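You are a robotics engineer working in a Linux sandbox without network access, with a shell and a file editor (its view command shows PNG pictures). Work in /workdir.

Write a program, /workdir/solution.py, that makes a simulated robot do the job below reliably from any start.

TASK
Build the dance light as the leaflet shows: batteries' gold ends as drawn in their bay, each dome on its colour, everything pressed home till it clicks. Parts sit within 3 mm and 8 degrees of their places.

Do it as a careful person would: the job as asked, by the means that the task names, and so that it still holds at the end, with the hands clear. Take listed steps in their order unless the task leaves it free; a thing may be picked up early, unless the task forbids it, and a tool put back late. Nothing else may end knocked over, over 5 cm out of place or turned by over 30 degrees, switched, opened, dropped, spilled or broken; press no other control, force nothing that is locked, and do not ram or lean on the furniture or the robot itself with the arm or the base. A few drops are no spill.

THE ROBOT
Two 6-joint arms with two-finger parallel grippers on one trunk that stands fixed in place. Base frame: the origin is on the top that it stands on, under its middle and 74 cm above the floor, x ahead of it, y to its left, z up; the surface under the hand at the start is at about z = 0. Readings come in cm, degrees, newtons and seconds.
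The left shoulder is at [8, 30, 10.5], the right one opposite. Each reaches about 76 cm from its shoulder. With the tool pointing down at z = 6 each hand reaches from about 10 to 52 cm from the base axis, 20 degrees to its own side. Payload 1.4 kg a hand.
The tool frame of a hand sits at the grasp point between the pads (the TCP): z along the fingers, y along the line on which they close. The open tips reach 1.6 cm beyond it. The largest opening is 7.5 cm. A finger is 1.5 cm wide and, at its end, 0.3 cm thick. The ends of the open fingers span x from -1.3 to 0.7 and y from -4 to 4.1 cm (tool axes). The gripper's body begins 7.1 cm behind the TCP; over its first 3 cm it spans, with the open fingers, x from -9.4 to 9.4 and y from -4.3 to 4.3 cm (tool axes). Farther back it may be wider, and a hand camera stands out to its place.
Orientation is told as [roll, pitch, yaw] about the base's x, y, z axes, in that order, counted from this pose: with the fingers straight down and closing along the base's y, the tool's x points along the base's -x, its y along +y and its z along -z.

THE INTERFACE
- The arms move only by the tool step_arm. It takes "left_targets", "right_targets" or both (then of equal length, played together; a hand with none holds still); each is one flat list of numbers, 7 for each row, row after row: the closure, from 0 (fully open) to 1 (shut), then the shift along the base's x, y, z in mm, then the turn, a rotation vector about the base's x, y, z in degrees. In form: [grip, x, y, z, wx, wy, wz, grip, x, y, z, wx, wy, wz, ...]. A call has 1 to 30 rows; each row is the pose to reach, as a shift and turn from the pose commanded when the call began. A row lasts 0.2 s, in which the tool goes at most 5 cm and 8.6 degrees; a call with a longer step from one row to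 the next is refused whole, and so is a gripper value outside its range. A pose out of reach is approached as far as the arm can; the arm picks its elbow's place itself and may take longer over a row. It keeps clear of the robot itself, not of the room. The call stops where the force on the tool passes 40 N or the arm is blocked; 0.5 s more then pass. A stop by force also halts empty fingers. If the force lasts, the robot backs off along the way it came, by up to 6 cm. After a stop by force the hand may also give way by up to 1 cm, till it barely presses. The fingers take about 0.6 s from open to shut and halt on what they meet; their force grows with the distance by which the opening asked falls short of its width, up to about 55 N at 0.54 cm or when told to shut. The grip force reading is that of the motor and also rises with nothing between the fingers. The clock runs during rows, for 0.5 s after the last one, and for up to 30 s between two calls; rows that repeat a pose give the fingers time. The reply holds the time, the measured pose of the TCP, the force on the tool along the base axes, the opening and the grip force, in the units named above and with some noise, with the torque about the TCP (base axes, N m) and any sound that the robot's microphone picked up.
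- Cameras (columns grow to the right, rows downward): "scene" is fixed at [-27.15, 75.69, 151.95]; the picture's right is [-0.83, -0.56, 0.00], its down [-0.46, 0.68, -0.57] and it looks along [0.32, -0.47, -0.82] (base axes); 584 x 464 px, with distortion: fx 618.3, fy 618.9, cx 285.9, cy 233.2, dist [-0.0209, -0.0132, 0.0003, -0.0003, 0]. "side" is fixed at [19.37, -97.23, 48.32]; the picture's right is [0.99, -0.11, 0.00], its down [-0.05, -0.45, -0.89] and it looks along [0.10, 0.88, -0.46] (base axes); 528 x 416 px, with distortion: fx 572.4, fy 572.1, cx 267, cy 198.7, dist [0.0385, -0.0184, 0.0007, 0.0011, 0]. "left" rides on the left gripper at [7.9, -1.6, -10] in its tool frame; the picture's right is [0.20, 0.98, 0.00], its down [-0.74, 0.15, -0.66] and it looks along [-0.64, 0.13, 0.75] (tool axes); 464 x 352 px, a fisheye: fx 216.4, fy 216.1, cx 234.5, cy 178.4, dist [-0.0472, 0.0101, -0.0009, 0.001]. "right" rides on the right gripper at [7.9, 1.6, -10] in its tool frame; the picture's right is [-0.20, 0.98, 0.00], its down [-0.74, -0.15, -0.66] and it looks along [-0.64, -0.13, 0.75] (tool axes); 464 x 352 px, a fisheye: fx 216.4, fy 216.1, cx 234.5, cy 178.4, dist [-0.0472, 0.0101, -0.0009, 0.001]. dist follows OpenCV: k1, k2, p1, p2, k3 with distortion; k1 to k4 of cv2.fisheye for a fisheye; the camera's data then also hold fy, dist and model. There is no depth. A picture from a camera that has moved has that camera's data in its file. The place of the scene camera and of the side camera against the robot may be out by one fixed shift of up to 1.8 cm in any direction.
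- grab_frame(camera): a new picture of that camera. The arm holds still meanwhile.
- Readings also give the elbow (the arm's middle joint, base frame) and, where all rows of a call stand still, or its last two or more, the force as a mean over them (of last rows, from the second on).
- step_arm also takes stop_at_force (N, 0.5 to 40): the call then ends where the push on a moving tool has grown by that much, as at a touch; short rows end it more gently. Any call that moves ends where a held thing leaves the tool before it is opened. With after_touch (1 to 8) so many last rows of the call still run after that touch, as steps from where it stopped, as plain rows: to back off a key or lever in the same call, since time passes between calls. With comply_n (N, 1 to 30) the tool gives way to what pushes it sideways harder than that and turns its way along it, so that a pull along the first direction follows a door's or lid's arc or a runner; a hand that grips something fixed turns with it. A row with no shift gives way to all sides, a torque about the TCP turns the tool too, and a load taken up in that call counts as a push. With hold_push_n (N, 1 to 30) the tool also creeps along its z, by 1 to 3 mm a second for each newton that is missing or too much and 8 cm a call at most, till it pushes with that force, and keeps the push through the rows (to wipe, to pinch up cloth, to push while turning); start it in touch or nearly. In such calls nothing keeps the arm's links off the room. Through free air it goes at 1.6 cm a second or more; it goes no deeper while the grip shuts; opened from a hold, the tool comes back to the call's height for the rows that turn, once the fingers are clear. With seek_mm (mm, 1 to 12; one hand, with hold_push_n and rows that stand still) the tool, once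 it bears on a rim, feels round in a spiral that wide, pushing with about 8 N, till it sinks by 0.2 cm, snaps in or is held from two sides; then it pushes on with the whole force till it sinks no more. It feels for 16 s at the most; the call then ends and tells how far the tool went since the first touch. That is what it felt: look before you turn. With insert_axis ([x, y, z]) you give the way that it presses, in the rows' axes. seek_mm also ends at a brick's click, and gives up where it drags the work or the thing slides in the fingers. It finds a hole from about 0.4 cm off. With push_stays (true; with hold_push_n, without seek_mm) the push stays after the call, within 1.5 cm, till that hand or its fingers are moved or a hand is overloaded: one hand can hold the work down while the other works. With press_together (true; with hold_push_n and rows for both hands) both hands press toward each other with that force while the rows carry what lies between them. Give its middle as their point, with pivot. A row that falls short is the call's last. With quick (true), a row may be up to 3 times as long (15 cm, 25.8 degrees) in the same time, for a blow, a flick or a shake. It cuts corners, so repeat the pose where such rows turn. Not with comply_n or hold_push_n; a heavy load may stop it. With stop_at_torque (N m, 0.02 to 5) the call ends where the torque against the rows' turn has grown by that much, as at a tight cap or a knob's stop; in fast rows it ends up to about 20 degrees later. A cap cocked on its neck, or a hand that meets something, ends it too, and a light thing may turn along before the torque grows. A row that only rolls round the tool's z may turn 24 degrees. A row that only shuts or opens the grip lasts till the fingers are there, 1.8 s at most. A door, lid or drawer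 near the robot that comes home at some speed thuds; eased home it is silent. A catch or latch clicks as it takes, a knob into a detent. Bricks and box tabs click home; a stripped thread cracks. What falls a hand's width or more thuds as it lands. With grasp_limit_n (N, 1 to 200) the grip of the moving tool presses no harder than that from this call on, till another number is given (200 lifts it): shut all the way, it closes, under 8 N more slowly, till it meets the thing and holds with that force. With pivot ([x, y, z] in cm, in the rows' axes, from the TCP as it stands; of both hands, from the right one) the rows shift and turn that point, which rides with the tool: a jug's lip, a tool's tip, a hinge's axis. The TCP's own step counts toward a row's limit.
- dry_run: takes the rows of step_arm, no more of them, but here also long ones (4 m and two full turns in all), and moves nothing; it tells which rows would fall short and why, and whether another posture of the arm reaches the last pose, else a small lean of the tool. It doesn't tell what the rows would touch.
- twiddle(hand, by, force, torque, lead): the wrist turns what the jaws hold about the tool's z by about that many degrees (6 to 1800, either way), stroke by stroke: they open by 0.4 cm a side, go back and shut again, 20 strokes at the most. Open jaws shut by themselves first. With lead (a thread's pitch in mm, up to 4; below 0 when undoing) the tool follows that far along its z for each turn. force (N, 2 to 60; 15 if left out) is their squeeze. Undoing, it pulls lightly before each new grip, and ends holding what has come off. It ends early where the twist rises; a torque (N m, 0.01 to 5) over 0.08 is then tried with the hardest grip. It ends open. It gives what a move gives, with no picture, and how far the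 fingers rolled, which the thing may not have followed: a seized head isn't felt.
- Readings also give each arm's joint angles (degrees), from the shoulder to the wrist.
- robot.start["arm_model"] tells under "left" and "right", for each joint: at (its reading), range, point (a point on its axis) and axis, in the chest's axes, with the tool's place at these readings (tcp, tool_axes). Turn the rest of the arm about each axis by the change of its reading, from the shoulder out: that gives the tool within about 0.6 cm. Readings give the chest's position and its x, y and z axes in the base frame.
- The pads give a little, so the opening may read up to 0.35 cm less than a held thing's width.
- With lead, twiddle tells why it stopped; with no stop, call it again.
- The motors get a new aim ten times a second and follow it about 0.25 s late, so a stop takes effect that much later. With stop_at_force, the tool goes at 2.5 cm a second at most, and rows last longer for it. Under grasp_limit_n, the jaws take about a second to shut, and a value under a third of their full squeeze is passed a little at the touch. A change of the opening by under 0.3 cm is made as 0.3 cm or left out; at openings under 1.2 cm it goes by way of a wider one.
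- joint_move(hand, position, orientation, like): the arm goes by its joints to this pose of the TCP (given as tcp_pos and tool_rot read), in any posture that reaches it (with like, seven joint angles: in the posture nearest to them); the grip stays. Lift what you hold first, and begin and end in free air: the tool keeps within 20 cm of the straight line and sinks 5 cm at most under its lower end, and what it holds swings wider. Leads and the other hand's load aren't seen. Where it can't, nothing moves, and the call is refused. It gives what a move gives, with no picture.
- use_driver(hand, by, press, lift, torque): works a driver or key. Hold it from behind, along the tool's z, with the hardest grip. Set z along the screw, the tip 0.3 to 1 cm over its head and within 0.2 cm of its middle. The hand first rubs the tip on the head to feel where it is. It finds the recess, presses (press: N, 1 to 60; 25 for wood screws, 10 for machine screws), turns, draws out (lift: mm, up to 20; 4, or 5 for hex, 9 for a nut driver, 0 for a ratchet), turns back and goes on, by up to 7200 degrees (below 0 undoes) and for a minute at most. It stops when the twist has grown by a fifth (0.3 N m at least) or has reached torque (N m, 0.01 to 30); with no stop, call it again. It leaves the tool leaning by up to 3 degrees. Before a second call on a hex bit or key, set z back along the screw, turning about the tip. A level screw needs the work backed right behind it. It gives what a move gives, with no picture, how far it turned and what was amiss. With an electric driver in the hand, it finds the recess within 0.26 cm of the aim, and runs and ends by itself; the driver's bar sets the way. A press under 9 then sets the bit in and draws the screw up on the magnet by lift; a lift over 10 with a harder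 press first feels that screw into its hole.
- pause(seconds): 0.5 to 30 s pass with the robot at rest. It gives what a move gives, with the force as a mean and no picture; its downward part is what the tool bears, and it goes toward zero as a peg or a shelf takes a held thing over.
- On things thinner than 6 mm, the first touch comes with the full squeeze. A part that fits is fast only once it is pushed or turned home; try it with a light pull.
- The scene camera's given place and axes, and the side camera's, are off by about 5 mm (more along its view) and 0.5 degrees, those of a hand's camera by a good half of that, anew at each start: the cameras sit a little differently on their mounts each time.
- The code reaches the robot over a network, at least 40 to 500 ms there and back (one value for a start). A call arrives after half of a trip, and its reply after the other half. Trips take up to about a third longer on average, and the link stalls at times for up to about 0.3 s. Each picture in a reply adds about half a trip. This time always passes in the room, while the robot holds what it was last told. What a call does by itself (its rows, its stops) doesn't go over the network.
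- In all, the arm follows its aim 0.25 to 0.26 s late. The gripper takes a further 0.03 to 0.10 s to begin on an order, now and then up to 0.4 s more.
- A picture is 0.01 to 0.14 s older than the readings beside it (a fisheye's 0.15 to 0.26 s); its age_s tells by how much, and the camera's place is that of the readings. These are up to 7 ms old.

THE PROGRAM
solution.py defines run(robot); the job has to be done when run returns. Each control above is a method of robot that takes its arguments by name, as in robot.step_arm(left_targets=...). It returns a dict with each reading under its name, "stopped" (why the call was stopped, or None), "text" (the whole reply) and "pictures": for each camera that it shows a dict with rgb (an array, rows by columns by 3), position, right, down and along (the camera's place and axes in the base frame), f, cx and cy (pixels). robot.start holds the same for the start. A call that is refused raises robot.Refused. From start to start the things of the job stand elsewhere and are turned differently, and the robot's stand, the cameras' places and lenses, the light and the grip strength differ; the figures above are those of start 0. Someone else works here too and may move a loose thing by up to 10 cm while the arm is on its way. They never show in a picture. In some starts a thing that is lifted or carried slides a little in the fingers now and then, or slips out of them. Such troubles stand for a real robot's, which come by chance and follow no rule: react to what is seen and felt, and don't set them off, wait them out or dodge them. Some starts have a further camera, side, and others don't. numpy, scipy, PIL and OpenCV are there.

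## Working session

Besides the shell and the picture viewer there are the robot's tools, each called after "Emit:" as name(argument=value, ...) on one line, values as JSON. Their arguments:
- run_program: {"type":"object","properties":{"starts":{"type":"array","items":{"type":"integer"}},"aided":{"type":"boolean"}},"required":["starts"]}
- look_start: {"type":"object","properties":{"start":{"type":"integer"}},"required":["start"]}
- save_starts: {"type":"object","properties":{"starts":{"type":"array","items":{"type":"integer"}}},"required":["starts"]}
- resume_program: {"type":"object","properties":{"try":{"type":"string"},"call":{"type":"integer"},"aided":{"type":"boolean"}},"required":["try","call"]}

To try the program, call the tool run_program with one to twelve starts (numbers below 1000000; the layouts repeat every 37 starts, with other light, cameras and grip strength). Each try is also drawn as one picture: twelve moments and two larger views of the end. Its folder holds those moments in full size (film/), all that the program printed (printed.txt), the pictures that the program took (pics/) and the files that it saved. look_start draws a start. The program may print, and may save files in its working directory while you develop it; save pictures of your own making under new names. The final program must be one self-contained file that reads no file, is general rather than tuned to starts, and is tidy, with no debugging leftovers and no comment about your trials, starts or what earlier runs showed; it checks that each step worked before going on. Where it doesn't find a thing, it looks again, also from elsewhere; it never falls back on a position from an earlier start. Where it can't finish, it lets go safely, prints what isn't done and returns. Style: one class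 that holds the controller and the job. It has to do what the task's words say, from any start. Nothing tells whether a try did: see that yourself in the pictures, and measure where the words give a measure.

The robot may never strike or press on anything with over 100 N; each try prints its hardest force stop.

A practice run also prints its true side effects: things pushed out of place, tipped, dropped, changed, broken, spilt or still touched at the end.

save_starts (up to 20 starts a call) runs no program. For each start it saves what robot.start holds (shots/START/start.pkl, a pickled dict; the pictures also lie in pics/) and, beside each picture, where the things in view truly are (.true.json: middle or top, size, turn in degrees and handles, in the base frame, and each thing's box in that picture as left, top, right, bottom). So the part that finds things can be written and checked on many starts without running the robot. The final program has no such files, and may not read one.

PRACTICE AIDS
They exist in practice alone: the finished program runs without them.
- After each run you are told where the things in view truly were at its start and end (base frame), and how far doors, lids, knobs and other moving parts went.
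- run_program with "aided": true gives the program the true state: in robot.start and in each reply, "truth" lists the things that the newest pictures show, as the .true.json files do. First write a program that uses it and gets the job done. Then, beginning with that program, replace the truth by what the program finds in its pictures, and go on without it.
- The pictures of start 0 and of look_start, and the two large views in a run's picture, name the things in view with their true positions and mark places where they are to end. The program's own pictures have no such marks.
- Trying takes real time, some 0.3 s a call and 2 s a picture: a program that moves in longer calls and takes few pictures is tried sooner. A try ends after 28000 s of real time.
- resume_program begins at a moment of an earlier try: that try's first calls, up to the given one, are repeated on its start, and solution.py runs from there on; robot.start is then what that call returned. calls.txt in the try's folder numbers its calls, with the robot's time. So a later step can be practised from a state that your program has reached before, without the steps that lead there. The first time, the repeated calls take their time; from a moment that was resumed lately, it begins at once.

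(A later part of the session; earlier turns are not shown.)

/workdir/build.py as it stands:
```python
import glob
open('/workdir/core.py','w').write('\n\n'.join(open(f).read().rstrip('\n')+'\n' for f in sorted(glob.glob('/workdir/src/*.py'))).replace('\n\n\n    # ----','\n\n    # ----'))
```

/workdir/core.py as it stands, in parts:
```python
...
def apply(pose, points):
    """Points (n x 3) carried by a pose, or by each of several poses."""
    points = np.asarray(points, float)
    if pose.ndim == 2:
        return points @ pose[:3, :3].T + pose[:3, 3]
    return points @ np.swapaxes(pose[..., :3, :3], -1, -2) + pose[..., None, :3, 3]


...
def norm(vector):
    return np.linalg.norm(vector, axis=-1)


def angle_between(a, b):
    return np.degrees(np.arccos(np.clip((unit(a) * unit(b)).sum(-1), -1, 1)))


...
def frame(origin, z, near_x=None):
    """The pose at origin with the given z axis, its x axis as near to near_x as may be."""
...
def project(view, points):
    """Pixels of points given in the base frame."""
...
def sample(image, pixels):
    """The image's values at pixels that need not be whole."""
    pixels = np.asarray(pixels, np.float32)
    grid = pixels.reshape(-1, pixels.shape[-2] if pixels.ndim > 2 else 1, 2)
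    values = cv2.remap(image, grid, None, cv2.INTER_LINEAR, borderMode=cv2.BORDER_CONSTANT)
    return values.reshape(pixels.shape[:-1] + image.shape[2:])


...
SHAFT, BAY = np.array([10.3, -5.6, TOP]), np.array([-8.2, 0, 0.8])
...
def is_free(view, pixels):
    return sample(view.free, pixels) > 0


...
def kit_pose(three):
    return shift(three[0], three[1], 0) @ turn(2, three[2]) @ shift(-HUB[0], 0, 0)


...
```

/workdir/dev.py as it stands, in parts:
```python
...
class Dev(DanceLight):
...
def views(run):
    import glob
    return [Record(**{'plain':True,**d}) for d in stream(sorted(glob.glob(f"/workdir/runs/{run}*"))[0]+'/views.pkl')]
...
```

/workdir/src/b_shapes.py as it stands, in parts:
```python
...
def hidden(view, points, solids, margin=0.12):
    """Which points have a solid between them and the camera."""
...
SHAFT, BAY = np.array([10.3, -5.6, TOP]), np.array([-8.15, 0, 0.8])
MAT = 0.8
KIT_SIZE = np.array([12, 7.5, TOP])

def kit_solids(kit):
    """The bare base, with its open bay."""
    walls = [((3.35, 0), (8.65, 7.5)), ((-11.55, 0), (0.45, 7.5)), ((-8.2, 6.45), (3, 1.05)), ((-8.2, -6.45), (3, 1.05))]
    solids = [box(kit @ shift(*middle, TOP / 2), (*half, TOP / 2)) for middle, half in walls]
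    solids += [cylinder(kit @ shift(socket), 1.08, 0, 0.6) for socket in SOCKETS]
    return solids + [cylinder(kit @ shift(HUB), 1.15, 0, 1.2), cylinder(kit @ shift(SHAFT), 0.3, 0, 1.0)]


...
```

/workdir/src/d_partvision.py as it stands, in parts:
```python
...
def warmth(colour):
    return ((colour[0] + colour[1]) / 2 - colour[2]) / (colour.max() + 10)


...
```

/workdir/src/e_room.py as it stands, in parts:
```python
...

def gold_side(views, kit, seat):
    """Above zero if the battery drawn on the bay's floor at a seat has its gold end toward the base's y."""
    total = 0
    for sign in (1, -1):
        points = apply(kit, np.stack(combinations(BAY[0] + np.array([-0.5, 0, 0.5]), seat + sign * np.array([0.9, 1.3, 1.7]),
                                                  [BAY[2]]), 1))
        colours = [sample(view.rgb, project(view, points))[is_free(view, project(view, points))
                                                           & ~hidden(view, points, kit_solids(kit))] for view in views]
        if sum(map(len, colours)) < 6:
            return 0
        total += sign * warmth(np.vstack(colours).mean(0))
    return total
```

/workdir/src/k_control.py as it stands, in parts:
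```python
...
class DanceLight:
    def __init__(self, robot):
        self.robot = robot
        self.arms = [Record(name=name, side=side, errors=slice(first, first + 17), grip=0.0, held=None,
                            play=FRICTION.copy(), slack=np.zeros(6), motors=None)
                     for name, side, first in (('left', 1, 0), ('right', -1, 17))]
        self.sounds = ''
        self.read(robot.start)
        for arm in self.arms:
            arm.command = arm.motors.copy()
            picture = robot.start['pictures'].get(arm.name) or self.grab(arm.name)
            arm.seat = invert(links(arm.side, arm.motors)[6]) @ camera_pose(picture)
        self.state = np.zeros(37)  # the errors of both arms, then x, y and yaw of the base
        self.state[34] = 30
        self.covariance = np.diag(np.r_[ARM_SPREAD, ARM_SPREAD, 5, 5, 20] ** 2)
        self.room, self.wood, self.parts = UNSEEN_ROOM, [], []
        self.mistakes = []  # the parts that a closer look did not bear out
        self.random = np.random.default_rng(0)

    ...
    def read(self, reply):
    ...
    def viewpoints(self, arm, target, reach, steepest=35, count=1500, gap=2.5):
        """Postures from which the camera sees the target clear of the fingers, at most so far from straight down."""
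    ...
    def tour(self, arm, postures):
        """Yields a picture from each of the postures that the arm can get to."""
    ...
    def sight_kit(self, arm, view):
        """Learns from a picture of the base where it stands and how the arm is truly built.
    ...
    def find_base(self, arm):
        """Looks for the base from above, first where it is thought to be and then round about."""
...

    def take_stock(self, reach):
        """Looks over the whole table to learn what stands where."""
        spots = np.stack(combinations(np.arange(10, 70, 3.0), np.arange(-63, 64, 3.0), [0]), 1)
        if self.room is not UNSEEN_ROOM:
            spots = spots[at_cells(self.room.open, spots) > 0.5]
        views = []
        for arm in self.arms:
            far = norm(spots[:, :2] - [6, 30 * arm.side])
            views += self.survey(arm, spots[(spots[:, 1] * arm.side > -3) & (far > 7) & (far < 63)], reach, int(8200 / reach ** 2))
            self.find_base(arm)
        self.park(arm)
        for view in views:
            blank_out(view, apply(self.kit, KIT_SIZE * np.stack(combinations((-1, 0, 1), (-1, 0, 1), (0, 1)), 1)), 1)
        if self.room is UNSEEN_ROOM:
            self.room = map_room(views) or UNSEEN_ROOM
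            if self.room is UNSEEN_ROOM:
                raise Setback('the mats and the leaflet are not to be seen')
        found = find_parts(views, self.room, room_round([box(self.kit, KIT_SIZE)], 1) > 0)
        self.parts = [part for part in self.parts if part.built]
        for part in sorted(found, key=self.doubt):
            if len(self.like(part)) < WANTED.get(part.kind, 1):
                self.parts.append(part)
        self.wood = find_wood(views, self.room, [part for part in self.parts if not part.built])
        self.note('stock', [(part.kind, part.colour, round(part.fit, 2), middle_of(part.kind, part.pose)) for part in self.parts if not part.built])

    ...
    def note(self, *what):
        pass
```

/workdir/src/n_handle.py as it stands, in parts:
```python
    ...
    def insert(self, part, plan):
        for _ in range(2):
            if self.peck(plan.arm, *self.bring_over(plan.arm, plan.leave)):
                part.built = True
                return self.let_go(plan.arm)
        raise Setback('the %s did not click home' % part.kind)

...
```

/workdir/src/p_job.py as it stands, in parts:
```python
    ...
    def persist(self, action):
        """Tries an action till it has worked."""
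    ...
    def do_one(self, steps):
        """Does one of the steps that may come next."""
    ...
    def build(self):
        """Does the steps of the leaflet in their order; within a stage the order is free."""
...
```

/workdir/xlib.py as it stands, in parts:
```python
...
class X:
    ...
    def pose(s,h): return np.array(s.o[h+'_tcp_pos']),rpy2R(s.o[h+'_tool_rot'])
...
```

```bash
cd /workdir && cat src/m_plan.py src/n_handle.py
```

```text
    # ---- planning

    def place_of(self, part):
        return self.kit @ part.seat if part.built else part.pose

    def rate(self, arm, part, tools, width, goal=None):
        """How good each pose of the tool is for taking or leaving a part, or for pressing it home at a goal."""
        shape, tools = tools.shape[:-2], tools.reshape(-1, 4, 4)
        score = np.full(len(tools), -np.inf)
        slant = angle_between(tools[:, :3, :3] @ arm.seat[:3, 3], Z)
        able = np.flatnonzero((tools[:, 2, 2] < 0.35) & (np.abs(tools[:, 2, 1]) < 0.55) & ((slant < 62) | (goal is None)))
        q = self.postures(arm, tools[able])
        able, q = able[joint_margin(q) > 2], q[joint_margin(q) > 2]
        margin = np.minimum(joint_margin(q), joint_margin(self.postures(arm, shift(0, 0, HOVER) @ tools[able])))
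        if len(able):
            gap = self.gap(arm, q, min(width, OPENING), ignore=part, load=False)
            ease = 6 * np.minimum(gap, 0.4) + np.minimum(gap, 1.5) + 20 * np.minimum(gap - 0.05, 0)
            ease += np.minimum(margin, 12) / 6 - 8 * np.abs(tools[able, 2, 1])
            ease -= np.maximum(65 - q[:, 2], 0) / (20 if goal is None else 7)
            if goal is not None:
                wound = wind_up(arm.side, q, goal[:3, 3], 22)
                ease -= np.abs(wound).max(1) / 12 + np.maximum(np.abs(wound).max(1) - MOST_WIND_UP, 0) / 2
                ease -= np.maximum(slant[able] - 40, 0) / 8 + 20 * (joint_margin(q + wound) < 0)
            score[able] = np.where((gap > -0.25) & (margin > 1), ease, -np.inf)
        return score.reshape(shape)

    def options(self, arm, part, pose, holds, width, home=False):
        """For each way to hold the part at a pose, the best pose of the tool and its score."""
        level = pose if part.kind == 'cover' else frame(pose[:3, 3], pose[:3, 2])
        tools = level @ spins(part.kind) @ holds[:, None]
        scores = self.rate(arm, part, tools, width + (RELEASE_GAP if home else GRASP_GAP), pose if home else None)
        return tools[np.arange(len(holds)), scores.argmax(1)], scores.max(1)

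    def ends(self, part, pose, arms, home=False):
        """The options of each arm and grip for one end of a part's way."""
        return {(arm.name, k): self.options(arm, part, pose, grip.holds, grip.width, home)
                for arm in arms for k, grip in enumerate(grips(part.kind))}

    def carry(self, part, starts, finishes):
        """The best way to carry a part in one grasp, from the options at both ends."""
        plans = []
        for (name, k), (takes, taking) in starts.items():
            grip, (leaves, leaving) = grips(part.kind)[k], finishes[name, k]
            best = (taking + leaving + grip.merit).argmax()
            plans.append(Record(arm=self.arms[name == 'right'], width=grip.width, height=grip.heights[best], rest=None,
                                take=takes[best], leave=leaves[best], taking=taking[best],
                                score=taking[best] + leaving[best] + grip.merit[best]))
        return max(plans, key=lambda plan: plan.score)

    def free_spots(self, part):
        """Places with room all round on the table or a mat."""
        places = np.stack(combinations(np.arange(12, 48, 2.0), np.arange(-50, 51, 2.0)), 1)
        spots = np.c_[places, ground(self.room, places)]
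        size = 7 if part.kind in ('ball', 'cover', 'spindle') else 4.5
        around = spots[:, None] + np.vstack([circle(size, 0, 12), circle(size / 2, 0, 7), circle(0, 0, 1)])
        even = (ground(self.room, around) == spots[:, 2:]) & (at_cells(mean_over(self.room.open, (9, 9)), around) > 0.7)
        return spots[even.all(1) & (clearance(around + 0.5 * Z, 0.0, self.solids(self.arms[0], part)) > 0.45)]

    def rests(self, part, homes):
        """Poses in which to put a part down, with how well it can be carried home from each; the best first."""
        spots, resting = self.random.permutation(self.free_spots(part))[:50], resting_poses(part.kind, 30)
        if KINDS[part.kind].stands:
            resting = resting[1:]
        elif part.kind != 'cover':
            resting = np.concatenate([resting[1:], turn(2, np.arange(0, 180, 30))])
        poses = (shift(spots)[:, None] @ resting).reshape(-1, 4, 4)
        worth = np.full(len(poses), -np.inf)
        for (name, k), (_, leaving) in homes.items():
            grip = grips(part.kind)[k]
            usable = [hold for hold in np.argsort(-leaving - grip.merit)[:40] if np.isfinite(leaving[hold])][::2]
            if usable:
                tools = poses[:, None, None] @ turn(2, [0, 180]) @ grip.holds[usable, None]
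                scores = self.rate(self.arms[name == 'right'], part, tools, grip.width + GRASP_GAP).max(2)
                worth = np.maximum(worth, (scores + (leaving + grip.merit)[usable]).max(1))
        return [(worth[k], poses[k]) for k in np.argsort(-worth) if np.isfinite(worth[k])]

    def plan(self, part, arms):
        """How to carry a part home, or else to a rest from where that is easier."""
        starts, homes = self.ends(part, part.pose, arms), self.ends(part, self.kit @ part.seat, self.arms, True)
        best = self.carry(part, starts, homes)
        ideal = max((leaving + grips(part.kind)[k].merit).max() for (_, k), (_, leaving) in homes.items())
        if best.score < ideal + 4 - RELAY_COST:
            rests = self.rests(part, homes)
            for worth, pose in rests[:8] + rests[8:300:12]:
                if worth - RELAY_COST > best.score + 0.3:
                    plan = self.carry(part, starts, self.ends(part, pose, arms))
                    plan.rest, plan.score = pose, min(plan.score + 1 - min(plan.taking, 0), worth) - RELAY_COST
                    best = max(best, plan, key=lambda plan: plan.score)
        if not np.isfinite(best.score):
            raise Setback('there is no way to take the %s' % part.kind)
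        return best

    def easiest(self, steps):
        """Of the steps that may come next and the loose parts for them, the pair that is easiest to do."""
        pairs = [(step, part) for step in steps for part in self.like(step) if not part.built]
        if len(pairs) < 2:
            return pairs[0] if pairs else None
        starts = {id(part): part for _, part in pairs}
        starts = {key: self.ends(part, part.pose, self.arms) for key, part in starts.items()}
        homes = {id(step): self.ends(step, self.kit @ step.seat, self.arms, True) for step in steps}
        return max(pairs, key=lambda pair: max(self.carry(pair[1], starts[id(pair[1])], homes[id(pair[0])]).score, -9)
                   - 3 * pair[0].attempts)
    # ---- handling a part

    def inspect(self, arm, part):
        """Looks closely at a loose part, from as many sides as it takes to be sure how it lies."""
        middle, views = middle_of(part.kind, part.pose), []
        reach = 22 if part.kind in ('ball', 'cover') else 16
        choices = np.vstack([self.viewpoints(arm, middle, reach + more, 48, 2000, 1.5) for more in (0, 5, 11)])
        sights = (self.tool(arm, choices) @ arm.seat)[:, :3, 3] - middle
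        cost, apart, fit = 2 * angle_between(sights, Z) + 10 * norm(sights), np.full(len(choices), 45.0), -1
        for _ in range(min(5, len(choices))):
            best = (cost + np.abs(choices - arm.q).max(1) - 7 * np.minimum(apart, 35 + 5 * len(views))).argmin()
            apart = np.minimum(apart, angle_between(sights, sights[best]))
            views += self.tour(arm, [choices[best]])
            if len(views) >= 2 + (part.kind in ('knob', 'ball', 'spindle')):
                pose, fit, lead = locate_closely(views, part, levels_near(self.room, middle))
                self.note('inspect', len(views), middle_of(part.kind, pose) - middle, pose[:3, 2], fit, lead)
                if fit > KINDS[part.kind].least + 0.2 and lead > 0.1 or fit < KINDS[part.kind].least - 0.15 or len(views) > 3:
                    break
        if fit < KINDS[part.kind].least:
            self.mistakes.append(part)
            self.parts = [other for other in self.parts if other is not part]
            raise Setback('the %s is not where it was seen' % part.kind)
        part.pose = pose

    def resight(self, views, part, pose, axes, reach, spread):
        """Where a part is, and how well it fits there, going by pictures that are all taken from about one side."""
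        rough = scan(views, part, [pose], reach, 0.08, middle_of(part.kind, pose) - views[-1].pose[:3, 3], 0.25 * reach)[0]
        pose = refine(views, part.kind, rough, shift((rough - pose)[:3, 3]) @ axes, spread, (0.15, 0.1, 0.1))
        return pose, match(views, part.kind, pose)

    def pick(self, part, plan):
        arm, middle = plan.arm, middle_of(part.kind, part.pose)
        self.set_grip(arm, plan.width + GRASP_GAP)
        self.travel(arm, self.postures(arm, shift(0, 0, HOVER) @ plan.take))
        view = mask_hand(self.look(arm), arm.width + 0.2, 0)
        pose, fit = self.resight([view], part, part.pose, shift(middle), 0.6, [0.15, 0.15, 0.1, 0.5, 0.5, 1.5])
        self.note('hover', middle_of(part.kind, pose) - middle, fit, looks_right([view], part, pose))
        if fit + looks_right([view], part, pose) < -0.05:
            raise Setback('the %s is no longer under the hand' % part.kind)
        take = plan.take
        if fit > 0.35:
            take, part.pose = pose @ invert(part.pose) @ take, pose
        self.glide(arm, shift(0, 0, 0.7) @ take)
        self.glide(arm, take, 0.25)
        self.settle(arm, take, 0.12, 2)
        self.set_grip(arm, 0, grasp_limit_n=GRIP_FORCE)
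        grasp = invert(self.tool(arm)) @ part.pose
        pinch = apply(grasp, plan.height * Z)
        arm.held, part.width, part.pinch, part.grasp = part, plan.width, pinch * [1, 0, 1], shift(0, -pinch[1], 0) @ grasp
        self.note('shut', arm.width, pinch)
        if not self.is_held(arm):
            self.let_go(arm)
            raise Setback('the fingers missed the %s' % part.kind)
        self.glide(arm, shift(0, 0, HOVER + 0.5) @ take)

    def is_held(self, arm):
        return -0.42 < arm.width - arm.held.width < 0.12

    def see_held(self, arm, views):
        """Learns from pictures how the part sits in the fingers."""
        part, tool = arm.held, self.tool(arm)
        if not self.is_held(arm):
            raise Setback('the %s has slipped' % part.kind)
        views = [mask_hand(view, arm.width + 0.3, 0) for view in views]
        for view in views:
            view.pose, view.plain = tool @ invert(view.tool) @ view.pose, False
        before = tool @ part.grasp
        pose, fit = self.resight(views, part, before, tool @ shift(part.pinch), 0.6, [0.1, 0.1, 0.1, 1, 2, 1])
        part.grasp = invert(tool) @ pose
        self.note('held', middle_of(part.kind, pose) - middle_of(part.kind, before),
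                  angle_between(pose[:3, 2], before[:3, 2]), fit, arm.width)

    def holding_at(self, arm, goal, like):
        """The tool's pose, near another, that puts the held part at a goal."""
        part = arm.held
        return nearest_twin(part.kind, goal, like @ part.grasp) @ invert(part.grasp)

    def bring_over(self, arm, leave):
        """Holds the part over its seat and looks at both; gives the seat's pose and the tool's pose there."""
        part = arm.held
        for _ in range(3):
            goal = self.kit @ part.seat
            above = shift(0, 0, KINDS[part.kind].clear + 1.5) @ self.holding_at(arm, goal, leave)
            aside = shift(2.5 * unit(self.kit[:3, :3] @ (HUB - part.seat[:3, 3] + 0.1 * X) * [1, 1, 0]) + 1.5 * Z) @ above
            q = self.postures(arm, np.array([aside, shift(0, 0, 1.5) @ above, above]))
            q = q[joint_margin(q) > 0]
            if not len(q):
                raise NoWay('the place of the %s is out of reach' % part.kind)
            self.travel(arm, q[np.minimum(self.gap(arm, q), 1.0).argmax()])
            self.forget_kit(0.05, 0.15)
            views = [self.look(arm)]
            kit = self.sight_kit(arm, views[0])
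            if kit is None and self.sight_kit_roughly(views[0]) is False:
                self.find_base(arm)
            if norm((self.kit @ part.seat - goal)[:3, 3]) < 1:
                self.glide(arm, above)
                views.append(self.look(arm))
                kit = next(kit for kit in (self.sight_kit(arm, views[1]), kit, self.kit) if kit is not None)
                self.see_held(arm, views)
                return kit @ part.seat, self.holding_at(arm, kit @ part.seat, leave)
            (leave,), (score,) = self.options(arm, part, self.kit @ part.seat, invert(part.grasp)[None], part.width, True)
            if not score > -3:
                break
        raise Setback('the base has moved')

    def peck(self, arm, goal, tool):
        """Feels for the hole, always where it most likely is, and presses the part home there; True if it clicks."""
        part, kind = arm.held, KINDS[arm.held.kind]
        steps = np.arange(-0.72, 0.73, 0.04)
        holes = np.stack(combinations(steps, steps, steps[::2]), 1).reshape(len(steps) ** 2, -1, 3)
        sight = unit(tool[:3, :3] @ arm.seat[:3, 3] + tool[:3, 3] - goal[:3, 3])
        doubt = 0.08 ** 2 * np.eye(3) + 0.17 ** 2 * np.outer(sight, sight) + 0.08 ** 2 * np.outer(Z, Z)
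        belief = (1 + (holes @ np.linalg.inv(doubt) * holes).sum(-1) / 4) ** -3.5
        places, depths = holes[:, 0] * [1, 1, 0], holes[0, :, 2]
        nearness = np.exp(-(norm(places[:, None] - places) / kind.catch) ** 2 / 2)
        bias, presses, self.sounds = np.zeros(3), 0, ''

        def miss():
            return (self.tool(arm) @ part.grasp - goal)[:3, 3]

        def likely(height):
            return (1 + (height / 0.1) ** 2 / 3) ** -2
        self.glide(arm, shift(0, 0, kind.clear + 0.4) @ tool, 0.4)
        for count in range(14):
            aim = places[(nearness @ belief.sum(1)).argmax()] + Z * np.average(depths, weights=belief.sum(0))
            hover = shift(aim - bias + (kind.rim + (0.25 if count else 0.4)) * Z) @ tool
            if count:
                self.glide(arm, shift(miss() * [1, 1, 0] + (aim[2] + kind.rim + 0.3) * Z) @ tool, 0.3)
            self.glide(arm, hover, 0.3)
            self.settle(arm, hover, 0.08, 2)
            self.press(arm, shift(aim - bias) @ tool, goal[:3, 3], 2,
                       self.line(arm, shift(aim - bias + (kind.rim - 0.2) * Z) @ tool))
            touch = miss()
            bias += 0.5 * (touch - aim) * [1, 1, 0]
            inside = 0.9 * np.exp(-(norm(places - touch * [1, 1, 0]) / (1.2 * kind.catch)) ** 3)[:, None]
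            sunk = belief * inside * likely(touch[2] - depths - 0.08)
            stuck = belief * (1 - inside) * (likely(touch[2] - depths - kind.rim + 0.08) + 0.003)
            chance = sunk.sum() / (sunk + stuck).sum()
            self.note('peck', aim, touch, arm.force[2], chance)
            if 'snap' not in self.sounds and (touch[2] < -0.9 or not self.is_held(arm)):
                break
            if chance > 0.12 or 'snap' in self.sounds:
                seated = shift(touch * [1, 1, 0] + min(touch[2], aim[2]) * Z) @ tool
                for force in (18, 25) if chance > 0.6 else (18,):
                    if 'snap' not in self.sounds:
                        self.press(arm, seated, goal[:3, 3], force)
                        self.note('press', force, miss(), arm.force, self.sounds, self.reply['stopped'])
                self.press(arm, shift(touch) @ tool, goal[:3, 3], 0)
                if 'snap' in self.sounds:
                    return True
                sunk, presses = 0.1 * sunk, presses + 1
            belief = (sunk + stuck) / (sunk + stuck).sum()
            if presses > 2:
                break
        self.glide(arm, shift(miss() * [1, 1, 0] + (kind.clear + 1.5) * Z) @ tool, 0.5)
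        return False

    def insert(self, part, plan):
        for _ in range(2):
            if self.peck(plan.arm, *self.bring_over(plan.arm, plan.leave)):
                part.built = True
                return self.let_go(plan.arm)
        raise Setback('the %s did not click home' % part.kind)

    def lay_down(self, arm, rest, leave):
        part = arm.held
        tool, middle = self.holding_at(arm, rest, leave), middle_of(part.kind, rest)
        self.travel(arm, self.postures(arm, shift(0, 0, HOVER) @ tool))
        self.glide(arm, shift(0, 0, 0.5) @ tool)
        self.press(arm, tool, middle, 2)
        self.press(arm, self.tool(arm), middle, 0)
        part.pose = shift((self.tool(arm) - tool)[:3, 3] * [1, 1, 0]) @ rest
        self.let_go(arm)

    def put_aside(self, arm):
        """Lays down what the hand holds, where it can well be taken again."""
        part = arm.held
        for _, rest in self.rests(part, self.ends(part, self.kit @ part.seat, self.arms, True)):
            (leave,), (score,) = self.options(arm, part, rest, invert(part.grasp)[None], part.width)
            if score > 0:
                return self.lay_down(arm, rest, leave)
        raise Setback('there is no place for the %s' % part.kind)

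    def let_go(self, arm):
        self.set_grip(arm, arm.held.width + RELEASE_GAP)
        arm.held = None
        self.glide(arm, shift(0, 0, 1) @ self.tool(arm), 0.4)
        self.glide(arm, shift(0, 0, HOVER) @ self.tool(arm))

    def build_in(self, part):
        """Brings a loose part home, by way of a better place on the table if need be."""
        for _ in range(4):
            plan = self.plan(part, self.arms)
            pose = part.pose
            self.inspect(plan.arm, part)
            if angle_between(pose[:3, 2], part.pose[:3, 2]) > 40 and self.plan(part, self.arms).arm is not plan.arm:
                continue
            plan = self.plan(part, [plan.arm])
            self.note('plan', plan.arm.name, plan.rest is None or plan.rest[:3, 3], plan.score, plan.width, plan.take[:3, 2], plan.leave[:3, 2],
                      self.postures(plan.arm, plan.leave))
            self.pick(part, plan)
            if plan.rest is None:
                return self.insert(part, plan)
            self.lay_down(plan.arm, plan.rest, plan.leave)
        raise Setback('the %s could not be brought into a good grasp' % part.kind)
```

```bash
cd /workdir && cat src/p_job.py dev.py solution.py && cat exp.py | head -60
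```

```text
    # ---- the job

    def get_ready(self):
        for arm in self.arms:
            self.follow(arm, [PARKED])
        for arm in self.arms:
            self.calibrate(arm)

    def battery_seats(self):
        """The poses of the batteries, as they are drawn on the floor of their bay."""
        arm, views = self.arms[int(apply(self.kit, BAY)[1] < 0)], []
        for _ in range(4):
            choices = self.viewpoints(arm, apply(self.kit, BAY), 20, 20, 3000)
            views += self.tour(arm, list(choices[:1]))
            if views and self.sight_kit(arm, views[-1]) is not None:
                sides = [gold_side(views[-1:], self.kit, seat) for seat in BATTERY_SEATS]
                self.note('gold', sides)
                if np.abs(sides).min() > 0.12:
                    return [frame([BAY[0], seat, 2.1], side * Y) for seat, side in zip(BATTERY_SEATS, sides)]
        raise Setback('the drawing in the battery bay cannot be made out')

    def recover(self):
        """Frees the hands after a setback and takes the arms out of the way."""
        for arm in self.arms:
            if arm.held:
                self.set_grip(arm, 0)
                if self.is_held(arm):
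                    self.put_aside(arm)
                else:
                    self.parts = [part for part in self.parts if part is not arm.held]
                    self.let_go(arm)
        for arm in sorted(self.arms, key=lambda arm: -np.abs(arm.q - PARKED).max()):
            self.park(arm)

    def persist(self, action):
        """Tries an action till it has worked."""
        for attempt in range(ATTEMPTS):
            try:
                if attempt:
                    self.recover()
                return action()
            except (Setback, self.robot.Refused) as setback:
                print('Setback: %s' % setback)
        raise Setback('gave up')

    def do_one(self, steps):
        """Does one of the steps that may come next."""
        if len([part for part in self.parts if part.kind == steps[0].kind and not part.built]) < len(steps):
            self.surveys += 1
            self.take_stock(32 if self.surveys % 2 else 27)
        pair = self.easiest(steps)
        if pair is None:
            raise Setback('no %s is to be found' % steps[0].kind)
        step, part = pair
        self.note('=====', step.kind, step.colour, step.seat[:3, 3], part.pose[:3, 3])
        step.attempts, part.seat = step.attempts + 1, step.seat
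        try:
            self.build_in(part)
        finally:
            step.done = part.built

    def build(self):
        """Does the steps of the leaflet in their order; within a stage the order is free."""
        def stage(kind, seats, colours=(None,) * 6):
            return [Record(kind=kind, colour=colour, seat=seat, attempts=0, done=False) for seat, colour in zip(seats, colours)]
        stages = [stage('battery', [None, None]), stage('cover', [shift(BAY[0], 0, 3.6)]),
                  stage('bulb', shift(SOCKETS + 0.6 * Z)), stage('dome', shift(SOCKETS), HUES), stage('knob', [shift(SHAFT)]),
                  stage('spindle', [shift(HUB + 1.2 * Z)]), stage('ball', [shift(HUB + 10.3 * Z)])]
        try:
            self.persist(self.get_ready)
            for step, seat in zip(stages[0], self.persist(self.battery_seats)):
                step.seat = seat
            for steps in stages:
                while not all(step.done for step in steps):
                    self.persist(lambda: steps and self.do_one([step for step in steps if not step.done]))
        except Setback:
            pass
        self.stand_clear()
        left = [' '.join(filter(None, (step.colour, step.kind))) for steps in stages for step in steps if not step.done]
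        print('Not done: ' + ', '.join(left) if left else 'The dance light is built.')

    def stand_clear(self):
        """Ends with empty hands, away from the work."""
        try:
            self.persist(self.recover)
        except Setback:
            for arm in self.arms:
                self.set_grip(arm, OPENING)


def run(robot):
    DanceLight(robot).build()
"""development harness: logs all calls, prints notes"""
import sys, pickle, time, traceback
sys.path.insert(0,'/workdir')
import core
from core import *
np.set_printoptions(precision=2,suppress=True,linewidth=200)
class Spy:
    def __init__(s,r):
        s._r=r; s.start=r.start; s.Refused=r.Refused; s.n=0; s.truth=r.start.get('truth'); s.f=open('calls.pkl','wb')
    def __getattr__(s,name):
        def call(**k):
            o=getattr(s._r,name)(**k); s.n+=1
            if o.get('truth'): s.truth=o['truth']
            pickle.dump((s.n,name,k,{a:b for a,b in o.items() if a!='pictures'}),s.f); s.f.flush()
            return o
        return call
class Dev(DanceLight):
    def __init__(s,robot):
        s.vf=open('views.pkl','wb'); s.nv=0; s.tag=''; s.t0=time.time()
        super().__init__(Spy(robot))
    def note(s,*w):
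        print(f"[{s.robot.n} {s.reply['time']:.0f}s]",*[(round(float(x),2) if isinstance(x,(float,np.floating)) else x) for x in w],flush=True)
    def look(s,arm):
        v=super().look(arm); v.n=s.nv; s.nv+=1
        pickle.dump(dict(vars(v),arm=arm.name,q=arm.q,seat=arm.seat,width=arm.width,tag=s.tag,call=s.robot.n,state=s.state.copy(),truth=s.robot.truth,
            held=arm.held and dict(vars(arm.held))),s.vf); s.vf.flush()
        return v
    def show(s,arm,*w):
        o=s.reply; T=s.tool(arm)
        s.note(*w,arm.name[0],'p',T[:3,3],'F',arm.force,'T',np.array(o[arm.name+'_torque']),'w',arm.width,o[arm.name+'_grip_force'],'cmd-q',arm.command-arm.motors,o['stopped'] or '')
    def save_state(s):
        pickle.dump((s.state,s.covariance,[(a.seat,a.slack,a.command,a.play,a.grip) for a in s.arms],s.robot.n),open('state.pkl','wb'))
    def load_state(s,run):
        s.state,s.covariance,A,n=pickle.load(open(f'/workdir/runs/{run}/state.pkl','rb'))
        for a,x in zip(s.arms,A): a.seat,a.slack,a.command,a.play,a.grip=x; a.q=a.motors-a.slack
def stream(path):
    out=[]
    with open(path,'rb') as f:
        while True:
            try: out.append(pickle.load(f))
            except (EOFError,pickle.UnpicklingError): return out
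def views(run):
    import glob
    return [Record(**{'plain':True,**d}) for d in stream(sorted(glob.glob(f"/workdir/runs/{run}*"))[0]+'/views.pkl')]
def calls(run):
    import glob
    return stream(sorted(glob.glob(f"/workdir/runs/{run}*"))[0]+'/calls.pkl')
def startup(d,gauge=True):
    for a in d.arms: d.follow(a,[PARKED])
    d.state[34:]=30,3,0
    if gauge:
        b=[t for t in d.robot.truth if 'base' in t['name']][0]
        K=shift(*b['centre'][:2],0)@turn(2,b['yaw']); d.state[34:]=*apply(K,HUB)[:2],b['yaw']; d.covariance[34:,34:]=np.diag([.03,.03,.3])**2
    d.room=[box(shift(63,5,15),(15,60,15)),box(shift(30,3,4),(25,55,5))]
    for a in d.arms:
        Q=d.viewpoints(a,[30,3,4],30); d.travel(a,Q[np.abs(Q-a.q).max(1).argmin()])
        d.sight_kit(a,d.look(a)); d.calibrate(a); d.travel(a,PARKED)
def room0(d,dx=0,dy=0):
    d.ground=lambda p: np.where((abs(p[...,0]-35.75-dx)<14.75)&((abs(p[...,1]-19.5-dy)<10.5)|(abs(p[...,1]+33.5-dy)<10.5)),.8,0.)
    d.room=[box(shift(35.75+dx,19.5+dy,.4),(14.75,10.5,.4)),box(shift(35.75+dx,-33.5+dy,.4),(14.75,10.5,.4)),
            box(shift(53+dx,-3+dy,0)@turn(1,25)@shift(3,0,15),(3.5,21,16)),box(shift(48+dx,52+dy,5.5),(17,14,6)),box(shift(80+dx,0,20),(4,80,30))]
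def closeup(d,a,P,reach,slant,n=1,tag='',gap=1.5):
    """n views at about that slant, spread in azimuth"""
    Q=np.vstack([d.viewpoints(a,P,reach,slant+8,4000,gap) for k in range(3)])
    C=(d.tool(a,Q)@a.seat)[:,:3,3]-P; s=angle_between(C,Z); k=s>slant-8; Q=Q[k]; C=C[k]
    if not len(Q): d.note('no view',tag); return
    ch=[np.abs(Q-a.q).max(1).argmin()]
    while len(ch)<n: ch.append(angle_between(C[:,None],C[ch]).min(1).argmax())
    for i in ch:
        d.tag=tag; d.travel(a,Q[i]); d.look(a)
def face(v,P,half=2.5,k=50,up=Z):
    """perspective view centred on P, plane through P square to the ray, k px/cm"""
    P=np.asarray(P,float); r=unit(P-v.pose[:3,3]); u=unit(up-r*(up@r)); x=np.cross(r,u)
    hx,hy=(half,half) if np.isscalar(half) else half
    a,b=np.meshgrid(np.arange(-hx,hx,1/k),np.arange(hy,-hy,-1/k))
    return cv2.remap(v.rgb,project(v,P+a[...,None]*x+b[...,None]*u).astype(np.float32),None,cv2.INTER_CUBIC)
def plane(v,T,hx,hy,k=50):
    """picture on the x-y plane of pose T"""
    a,b=np.meshgrid(np.arange(-hx,hx,1/k),np.arange(hy,-hy,-1/k))
    return cv2.remap(v.rgb,project(v,T[:3,3]+a[...,None]*T[:3,0]+b[...,None]*T[:3,1]).astype(np.float32),None,cv2.INTER_CUBIC)
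def ticks(im,k=50,g=1.0):
    im=(255*(im/255.)**g).astype(np.uint8); h,w=im.shape[:2]
    for i in range(-20,21):
        for j in range(-20,21):
            x,y=w//2+int(i*k),h//2+int(j*k)
            if 0<=x<w and 0<=y<h: cv2.circle(im,(x,y),2 if i==j==0 else 1,(255,0,255),-1)
    return im
def truth_parts(d,T=None):
    """parts from the truth (start 0 has the three unlisted ones added)"""
    T=T or json.load(open('/workdir/shots/0/pics/000_scene.true.json'))['things']; P=[]
    for t in T:
        n=t['name']; c=np.array(t['centre'],float); y=t['yaw']
        if 'base' in n: continue
        kind='cover' if 'cover' in n else 'battery' if 'battery' in n else 'bulb' if 'bulb' in n else 'dome' if 'dome' in n else 'knob' if 'wheel' in n else n
        if kind=='battery': pose=frame(c,turn(2,y)[:3,1])
        elif kind=='cover': pose=shift(c-[0,0,.9])@turn(2,y)
        else: pose=frame(c,Z if t['tilt']<45 else turn(2,y)[:3,0])@shift(0,0,{'bulb':-.9,'dome':-1.7,'knob':-.9}[kind])
        P.append(Record(kind=kind,colour=n.split()[0] if kind=='dome' else None,pose=pose,built=False,seat=None,grasp=None))
    for kind,c in (('knob',(35.75,-44.1,.8)),('spindle',(38.1,-34.12,2.0)),('ball',(44.57,-29.1,5.3))):
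        P.append(Record(kind=kind,colour=None,pose=shift(c),built=False,seat=None,grasp=None))
    return P
def overlay(v,parts,k=3):
    im=cv2.resize(v.rgb,None,fx=k,fy=k,interpolation=cv2.INTER_CUBIC)
    for kind,pose in parts:
        for u in project(v,apply(pose,skin(kind,24))): cv2.circle(im,tuple(int(x) for x in np.round((u+.5)*k-.5)),1,(255,0,255),-1)
    return im
import json
import sys
sys.path.insert(0,'/workdir')
from exp import *
def run(robot):
    d=start(robot); L,R=d.arms; P=d.parts
    P[8].seat=shift(SOCKETS[4]+.6*Z); P[5].seat=shift(SOCKETS[0]+.6*Z)
    for i in (8,13,5,9,15,16,17):
        d.note('=====',P[i].name); d.tag=P[i].name
        try: d.build_in(P[i])
        except Setback as e: print('SETBACK',e); break
    d.travel(R,PARKED); d.look(R)
from dev import *
def seats(d):
    n={}
    for p in d.parts:
        k=n[p.kind]=n.get(p.kind,-1)+1; p.name=(p.colour or '')+p.kind
        p.seat={'battery':lambda:frame([-8.2,2.6*(1-2*k),2.1],Y),'cover':lambda:shift(-8.2,0,3.7),'bulb':lambda:shift(SOCKETS[k]+.6*Z),
          'dome':lambda:shift(SOCKETS[list(HUES).index(p.colour)]),'knob':lambda:shift(SHAFT),'spindle':lambda:shift(HUB+1.2*Z),'ball':lambda:shift(HUB[0],0,14.3)}[p.kind]()
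def start(robot):
    d=Dev(robot); d.load_state('009_start0'); room0(d); d.parts=pickle.load(open('/workdir/parts0.pkl','rb')); seats(d)
    return d
```

```bash
cd /workdir && python3 - <<'EOF'
import re
def sub(f,a,b,n=1):
    s=open(f).read(); assert s.count(a)>=1,(f,a); s=s.replace(a,b) if n==0 else s.replace(a,b,n); open(f,'w').write(s)
sub('src/b_shapes.py',"MAT = 0.8\n","BATTERY_SEATS = (2.53, -2.53)\nMAT = 0.8\n")
sub('src/k_control.py',"        self.random = np","        self.surveys = 0\n        self.random = np")
sub('src/n_handle.py',"""        part = arm.held
        for _ in range(3):
            goal = self.kit @ part.seat
""","""        part, checked = arm.held, False
        for _ in range(4):
            goal = self.kit @ part.seat
""")
sub('src/n_handle.py',"""            if kit is None and self.sight_kit_roughly(views[0]) is False:
                self.find_base(arm)
            if norm(""","""            if kit is None and not checked:
                self.find_base(arm)
                checked = True
            elif norm(""")
sub('src/p_job.py',"""        \"\"\"Does one of the steps that may come next.\"\"\"
""","""        \"\"\"Does one of the steps that may come next.\"\"\"
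        steps = [step for step in steps if not step.done]
        if not steps:
            return
""")
sub('src/p_job.py',"self.persist(lambda: steps and self.do_one([step for step in steps if not step.done]))","self.persist(self.do_one, steps)")
sub('src/p_job.py',"def persist(self, action):","def persist(self, action, *arguments):")
sub('src/p_job.py',"return action()","return action(*arguments)")
EOF
cat > ed.py <<'EOF'
def sub(f,a,b,n=1):
    f='/workdir/src/'+f if not f.startswith('/') else f
    s=open(f).read(); assert s.count(a)>=1,(f,a); assert n==0 or s.count(a)==1,('multiple',f,a); s=s.replace(a,b); open(f,'w').write(s)
EOF
cat > solution.py <<'EOF'
import sys
sys.path.insert(0,'/workdir')
from dev import *
def run(robot):
    Dev(robot).build()
EOF
python3 build.py && python3 -c "import core" && python3 -m pyflakes core.py; grep -n "def look" -A6 dev.py; head -c 600 runs/019*/calls.txt
```

```text
23:    def look(s,arm):
24-        v=super().look(arm); v.n=s.nv; s.nv+=1
25-        pickle.dump(dict(vars(v),arm=arm.name,q=arm.q,seat=arm.seat,width=arm.width,tag=s.tag,call=s.robot.n,state=s.state.copy(),truth=s.robot.truth,
26-            held=arm.held and dict(vars(arm.held))),s.vf); s.vf.flush()
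27-        return v
28-    def show(s,arm,*w):
29-        o=s.reply; T=s.tool(arm)
1 2.3 s step_arm
2 4.6 s step_arm
3 7.2 s step_arm
4 7.5 s grab_frame
5 10.8 s step_arm
6 11.0 s grab_frame
7 13.2 s step_arm
8 13.4 s grab_frame
9 15.8 s step_arm
10 16.0 s grab_frame
11 18.3 s step_arm
12 18.5 s grab_frame
13 22.1 s step_arm
14 22.3 s grab_frame
15 24.6 s step_arm
16 24.9 s grab_frame
17 27.2 s step_arm
18 27.4 s grab_frame
19 29.6 s step_arm
20 33.4 s step_arm
21 36.4 s step_arm
22 36.6 s grab_frame
23 40.0 s step_arm
24 40.2 s grab_frame
25 42.3 s step_arm
26 42.5 s grab_frame
27 44.6 s step_arm
28 44.9 s grab_frame
29 47.2 s step_arm
30 47.5 s grab_frame
31 50.9 s step_ar
python3.13: No module named pyflakes
```

View /workdir/start0/pics/000_scene.png

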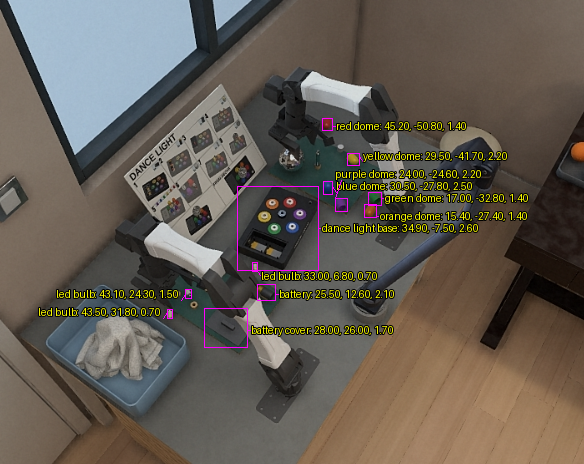

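Emit:
run_program(starts=[0])

```text
start 0: the program ran to its end; ended at 106 s after 71 calls; force stops 0; side effects: none; picture: runs/020_start0/film.png
truly, at the start (base frame, cm): dance light base middle [34.9, -7.5, 2.6], turned -81.0 degrees; battery middle [25.5, 18.2, 2.1], turned -90.0 degrees; battery middle [25.5, 12.6, 2.1], turned -90.0 degrees; battery cover middle [28.0, 26.0, 1.7], turned -90.0 degrees; led bulb middle [43.5, 31.8, 0.7], turned 43.0 degrees; led bulb middle [33.0, 6.8, 0.7], turned 37.0 degrees; led bulb middle [43.1, 24.3, 1.5], turned -114.0 degrees; led bulb middle [46.8, 12.7, 1.5], turned 122.0 degrees; led bulb middle [51.3, 30.4, 0.7], turned 56.0 degrees; led bulb middle [32.0, 14.0, 1.5], turned 119.0 degrees; red dome middle [45.2, -50.8, 1.4], turned -161.0 degrees; orange dome middle [15.4, -27.4, 1.4], turned -179.0 degrees; yellow dome middle [29.5, -41.7, 2.2], turned 66.0 degrees; green dome middle [17.0, -32.8, 1.4], turned 65.0 degrees; blue dome middle [30.5, -27.8, 2.5], turned -90.0 degrees; purple dome middle [24.0, -24.6, 2.2], turned -129.0 degrees
truly, at the end (base frame, cm): dance light base middle [34.9, -7.5, 2.6], turned -81.0 degrees; battery middle [25.5, 18.2, 2.1], turned -90.0 degrees; battery middle [25.5, 12.6, 2.1], turned -90.0 degrees; battery cover middle [28.0, 26.0, 1.7], turned -90.0 degrees; led bulb middle [43.5, 31.8, 0.7], turned 43.0 degrees; led bulb middle [33.0, 6.8, 0.7], turned 37.0 degrees; led bulb middle [43.1, 24.3, 1.5], turned -114.0 degrees; led bulb middle [46.8, 12.7, 1.5], turned 122.0 degrees; led bulb middle [51.3, 30.4, 0.7], turned 56.0 degrees; led bulb middle [32.0, 14.0, 1.5], turned 119.0 degrees; red dome middle [45.2, -50.8, 1.4],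 turned -161.0 degrees; orange dome middle [15.4, -27.4, 1.4], turned -179.0 degrees; yellow dome middle [29.5, -41.7, 2.2], turned 66.0 degrees; green dome middle [17.0, -32.8, 1.4], turned 65.0 degrees; blue dome middle [30.5, -27.8, 2.5], turned -90.0 degrees; purple dome middle [24.0, -24.6, 2.2], turned -129.0 degrees
 -0.11 -0.03] [ 34.89 -10.38 -81.68] [0.02 0.01 0.03 0.24 0.22 0.1 ]
[13 21s] kit left [-0.09  0.04  0.04  0.02  0.06  0.05] [-0.03  0.    0.03 -0.    0.06  0.04] [ 34.88 -10.37 -81.83] [0.03 0.02 0.03 0.18 0.17 0.11]
[15 24s] kit left [-0.07  0.03  0.04  0.06 -0.07  0.05] [-0.04  0.01  0.03  0.01 -0.01  0.03] [ 34.89 -10.34 -81.74] [0.03 0.01 0.03 0.18 0.17 0.13]
[17 28s] kit left [-0.05 -0.   -0.01  0.24 -0.17  0.01] [-0.03 -0.   -0.01  0.19 -0.14  0.01] [ 34.86 -10.33 -81.8 ] [0.01 0.01 0.03 0.33 0.34 0.06]
[19 31s] kit left [ 0.01 -0.02 -0.05 -0.27  0.06 -0.1 ] [ 0.01 -0.01 -0.03 -0.18  0.03 -0.07] [ 34.87 -10.31 -81.79] [0.03 0.02 0.03 0.18 0.17 0.11]
[24 41s] kit right [ 0.23 -0.62 -1.3  -4.89  0.24  2.78] [ 0.   -0.    0.   -0.09  0.03  0.03] [ 36.2  -10.02 -80.66] [0.01 0.02 0.04 0.25 0.25 0.1 ]
[26 45s] kit right [ 0.56  0.44  0.21 -1.11 -0.41 -0.4 ] [ 0.    0.03 -0.01 -0.03  0.02 -0.05] [ 36.34  -9.72 -80.93] [0.01 0.04 0.03 0.16 0.16 0.1 ]
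[29 51s] kit right [ 0.3  -0.34  0.08  0.32  0.11  0.39] [-0.01 -0.02  0.03  0.04  0.03  0.12] [ 36.23  -9.78 -80.93] [0.01 0.01 0.03 0.26 0.24 0.08]
[31 53s] kit right [-0.08  0.08  0.1   0.52  0.85 -0.08] [-0.01  0.03 -0.03  0.25  0.53 -0.05] [ 36.09  -9.82 -81.05] [0.01 0.01 0.03 0.25 0.25 0.08]
[33 57s] kit right [-0.03 -0.04  0.02  0.1  -0.2   0.04] [-0.   -0.02  0.01  0.04 -0.1   0.04] [ 36.06  -9.84 -81.08] [0.03 0.02 0.03 0.16 0.16 0.11]
[35 59s] kit right [-0.03 -0.02 -0.03 -0.23  0.01  0.01] [-0.02 -0.   -0.02 -0.15  0.02  0.01] [ 36.06  -9.85 -81.08] [0.03 0.01 0.03 0.19 0.18 0.11]
[37 66s] kit right [-0.01  0.06  0.    0.14 -0.42  0.08] [-0.    0.03 -0.    0.1  -0.32  0.08] [ 36.06  -9.82 -81.02] [0.02 0.01 0.03 0.25 0.28 0.1 ]
[39 69s] kit right [-0.03 -0.06  0.02  0.55  0.04  0.09] [-0.02 -0.03  0.02  0.44  0.    0.08] [ 36.05  -9.83 -81.07] [0.01 0.01 0.03 0.29 0.28 0.08]
Setback: the drawing in the battery bay cannot be made out
Setback: the drawing in the battery bay cannot be made out
Setback: the drawing in the battery bay cannot be made out
Setback: the drawing in the battery bay cannot be made out
Setback: the drawing in the battery bay cannot be made out
Setback: the drawing in the battery bay cannot be made out
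Setback: the drawing in the battery bay cannot be made out
Setback: the drawing in the battery bay cannot be made out
Not done: battery, battery, cover, bulb, bulb, bulb, bulb, bulb, bulb, red dome, orange dome, yellow dome, green dome, blue dome, purple dome, knob, spindle, ball
```

```bash
cd /workdir && cat > t27.py <<'EOF'
from dev import *
for run in sys.argv[1:]:
    for v in views(run)[:17]:
        kit=kit_pose(v.state[34:])
        print(v.arm, angle_between(v.pose[:3,3]-apply(kit,BAY),Z).round(0), norm(v.pose[:3,3]-apply(kit,BAY)).round(0), [round(float(gold_side([v],kit,s)),2) for s in BATTERY_SEATS])
EOF
python3 t27.py 020_start0 011_start34; cat t15.py
```

```text
left 26.0 28.0 [-0.0, 0.0]
left 44.0 27.0 [0.52, 0.0]
left 47.0 30.0 [0.53, 0.0]
left 17.0 24.0 [0.48, 0.0]
left 30.0 23.0 [0.0, 0.0]
left 21.0 21.0 [0.0, 0.58]
left 19.0 29.0 [0.54, 0.53]
left 29.0 22.0 [0.0, 0.57]
right 39.0 33.0 [-0.23, -0.23]
right 45.0 28.0 [0.37, 0.0]
right 23.0 28.0 [0.0, 0.51]
right 37.0 32.0 [0.52, 0.53]
right 56.0 35.0 [0.0, 0.0]
right 52.0 35.0 [0.0, 0.0]
right 17.0 25.0 [0.0, 0.0]
right 34.0 32.0 [0.55, 0.55]
left 9.0 28.0 [0.02, -0.04]
left 14.0 23.0 [0.0, 0.0]
left 35.0 21.0 [0.61, 0.0]
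left 35.0 26.0 [0.57, 0.6]
left 11.0 18.0 [0.0, 0.0]
left 16.0 23.0 [0.0, 0.0]
left 34.0 20.0 [0.0, 0.61]
left 29.0 25.0 [0.53, 0.58]
right 50.0 43.0 [0.0, 0.0]
right 43.0 28.0 [0.21, 0.27]
right 41.0 25.0 [0.52, 0.55]
right 30.0 24.0 [0.53, 0.0]
right 54.0 28.0 [0.0, 0.0]
right 54.0 30.0 [0.0, 0.0]
right 57.0 31.0 [0.0, 0.0]
right 42.0 28.0 [0.48, 0.51]
left 35.0 34.0 [0.0, 0.61]
from exp import *
class Fake(DanceLight):
    def __init__(s,start=0,run='009_start0'):
        class R: pass
        r=R(); r.start=pickle.load(open(f'/workdir/shots/{start}/start.pkl','rb')); super().__init__(r)
        s.state,s.covariance,A,n=pickle.load(open(f'/workdir/runs/{run}/state.pkl','rb'))
        for a in s.arms: a.q=PARKED.copy()
if __name__=='__main__':
  d=Fake(); room0(d); d.parts=pickle.load(open('parts0.pkl','rb')); seats(d)
  for i,p in enumerate(d.parts):
    t=time.time()
    try:
        pl=d.plan(p,d.arms); print(i,p.name,pl.arm.name,pl.home,round(pl.score,1),pl.take[:3,2],pl.leave[:3,2],pl.goal[:3,3],pl.goal[:3,2],d.postures(pl.arm,pl.leave).round(),round(time.time()-t,1))
    except Setback as e: print(i,e,time.time()-t)
    p.built=True
```

```bash
cd /workdir && python3 - <<'EOF'
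from ed import sub
sub('p_job.py','''        arm, views = self.arms[int(apply(self.kit, BAY)[1] < 0)], []
        for _ in range(4):
            choices = self.viewpoints(arm, apply(self.kit, BAY), 20, 20, 3000)
            views += self.tour(arm, list(choices[:1]))
            if views and self.sight_kit(arm, views[-1]) is not None:
                sides = [gold_side(views[-1:], self.kit, seat) for seat in BATTERY_SEATS]
                self.note('gold', sides)
                if np.abs(sides).min() > 0.12:
                    return [frame([BAY[0], seat, 2.1], side * Y) for seat, side in zip(BATTERY_SEATS, sides)]
''','''        arm, sides = self.arms[int(apply(self.kit, BAY)[1] < 0)], np.zeros(2)
        for reach in (22, 25, 28) * 2:
            for view in self.tour(arm, list(self.viewpoints(arm, apply(self.kit, BAY), reach, 25, 3000)[:1])):
                if self.sight_kit(arm, view) is not None:
                    sides += [gold_side(view, self.kit, seat) for seat in BATTERY_SEATS]
            self.note('gold', sides)
            if np.abs(sides).min() > 0.2:
                return [frame([BAY[0], seat, 2.1], side * Y) for seat, side in zip(BATTERY_SEATS, sides)]
''')
sub('e_room.py','''def gold_side(views, kit, seat):''','''def gold_side(view, kit, seat):''')
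sub('e_room.py','''        colours = [sample(view.rgb, project(view, points))[is_free(view, project(view, points))
                                                           & ~hidden(view, points, kit_solids(kit))] for view in views]
        if sum(map(len, colours)) < 6:
            return 0
        total += sign * warmth(np.vstack(colours).mean(0))
''','''        pixels = project(view, points)
        colours = sample(view.rgb, pixels)[is_free(view, pixels) & ~hidden(view, points, kit_solids(kit))]
        if len(colours) < 6:
            return 0
        total += sign * warmth(colours.mean(0))
''')
sub('p_job.py','''            self.persist(self.get_ready)
''','''            self.persist(self.get_ready)
            self.persist(self.take_stock)
''')
sub('p_job.py','''            self.surveys += 1
            self.take_stock(32 if self.surveys % 2 else 27)
''','''            self.take_stock()
''')
sub('k_control.py','''    def take_stock(self, reach):
        """Looks over the whole table to learn what stands where."""
''','''    def take_stock(self):
        """Looks over the whole table to learn what stands where; every other time from nearer by."""
        self.surveys += 1
        reach = 32 if self.surveys % 2 else 27
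''')
EOF
python3 build.py && python3 -c "import core"
```

```text
(no output)
```

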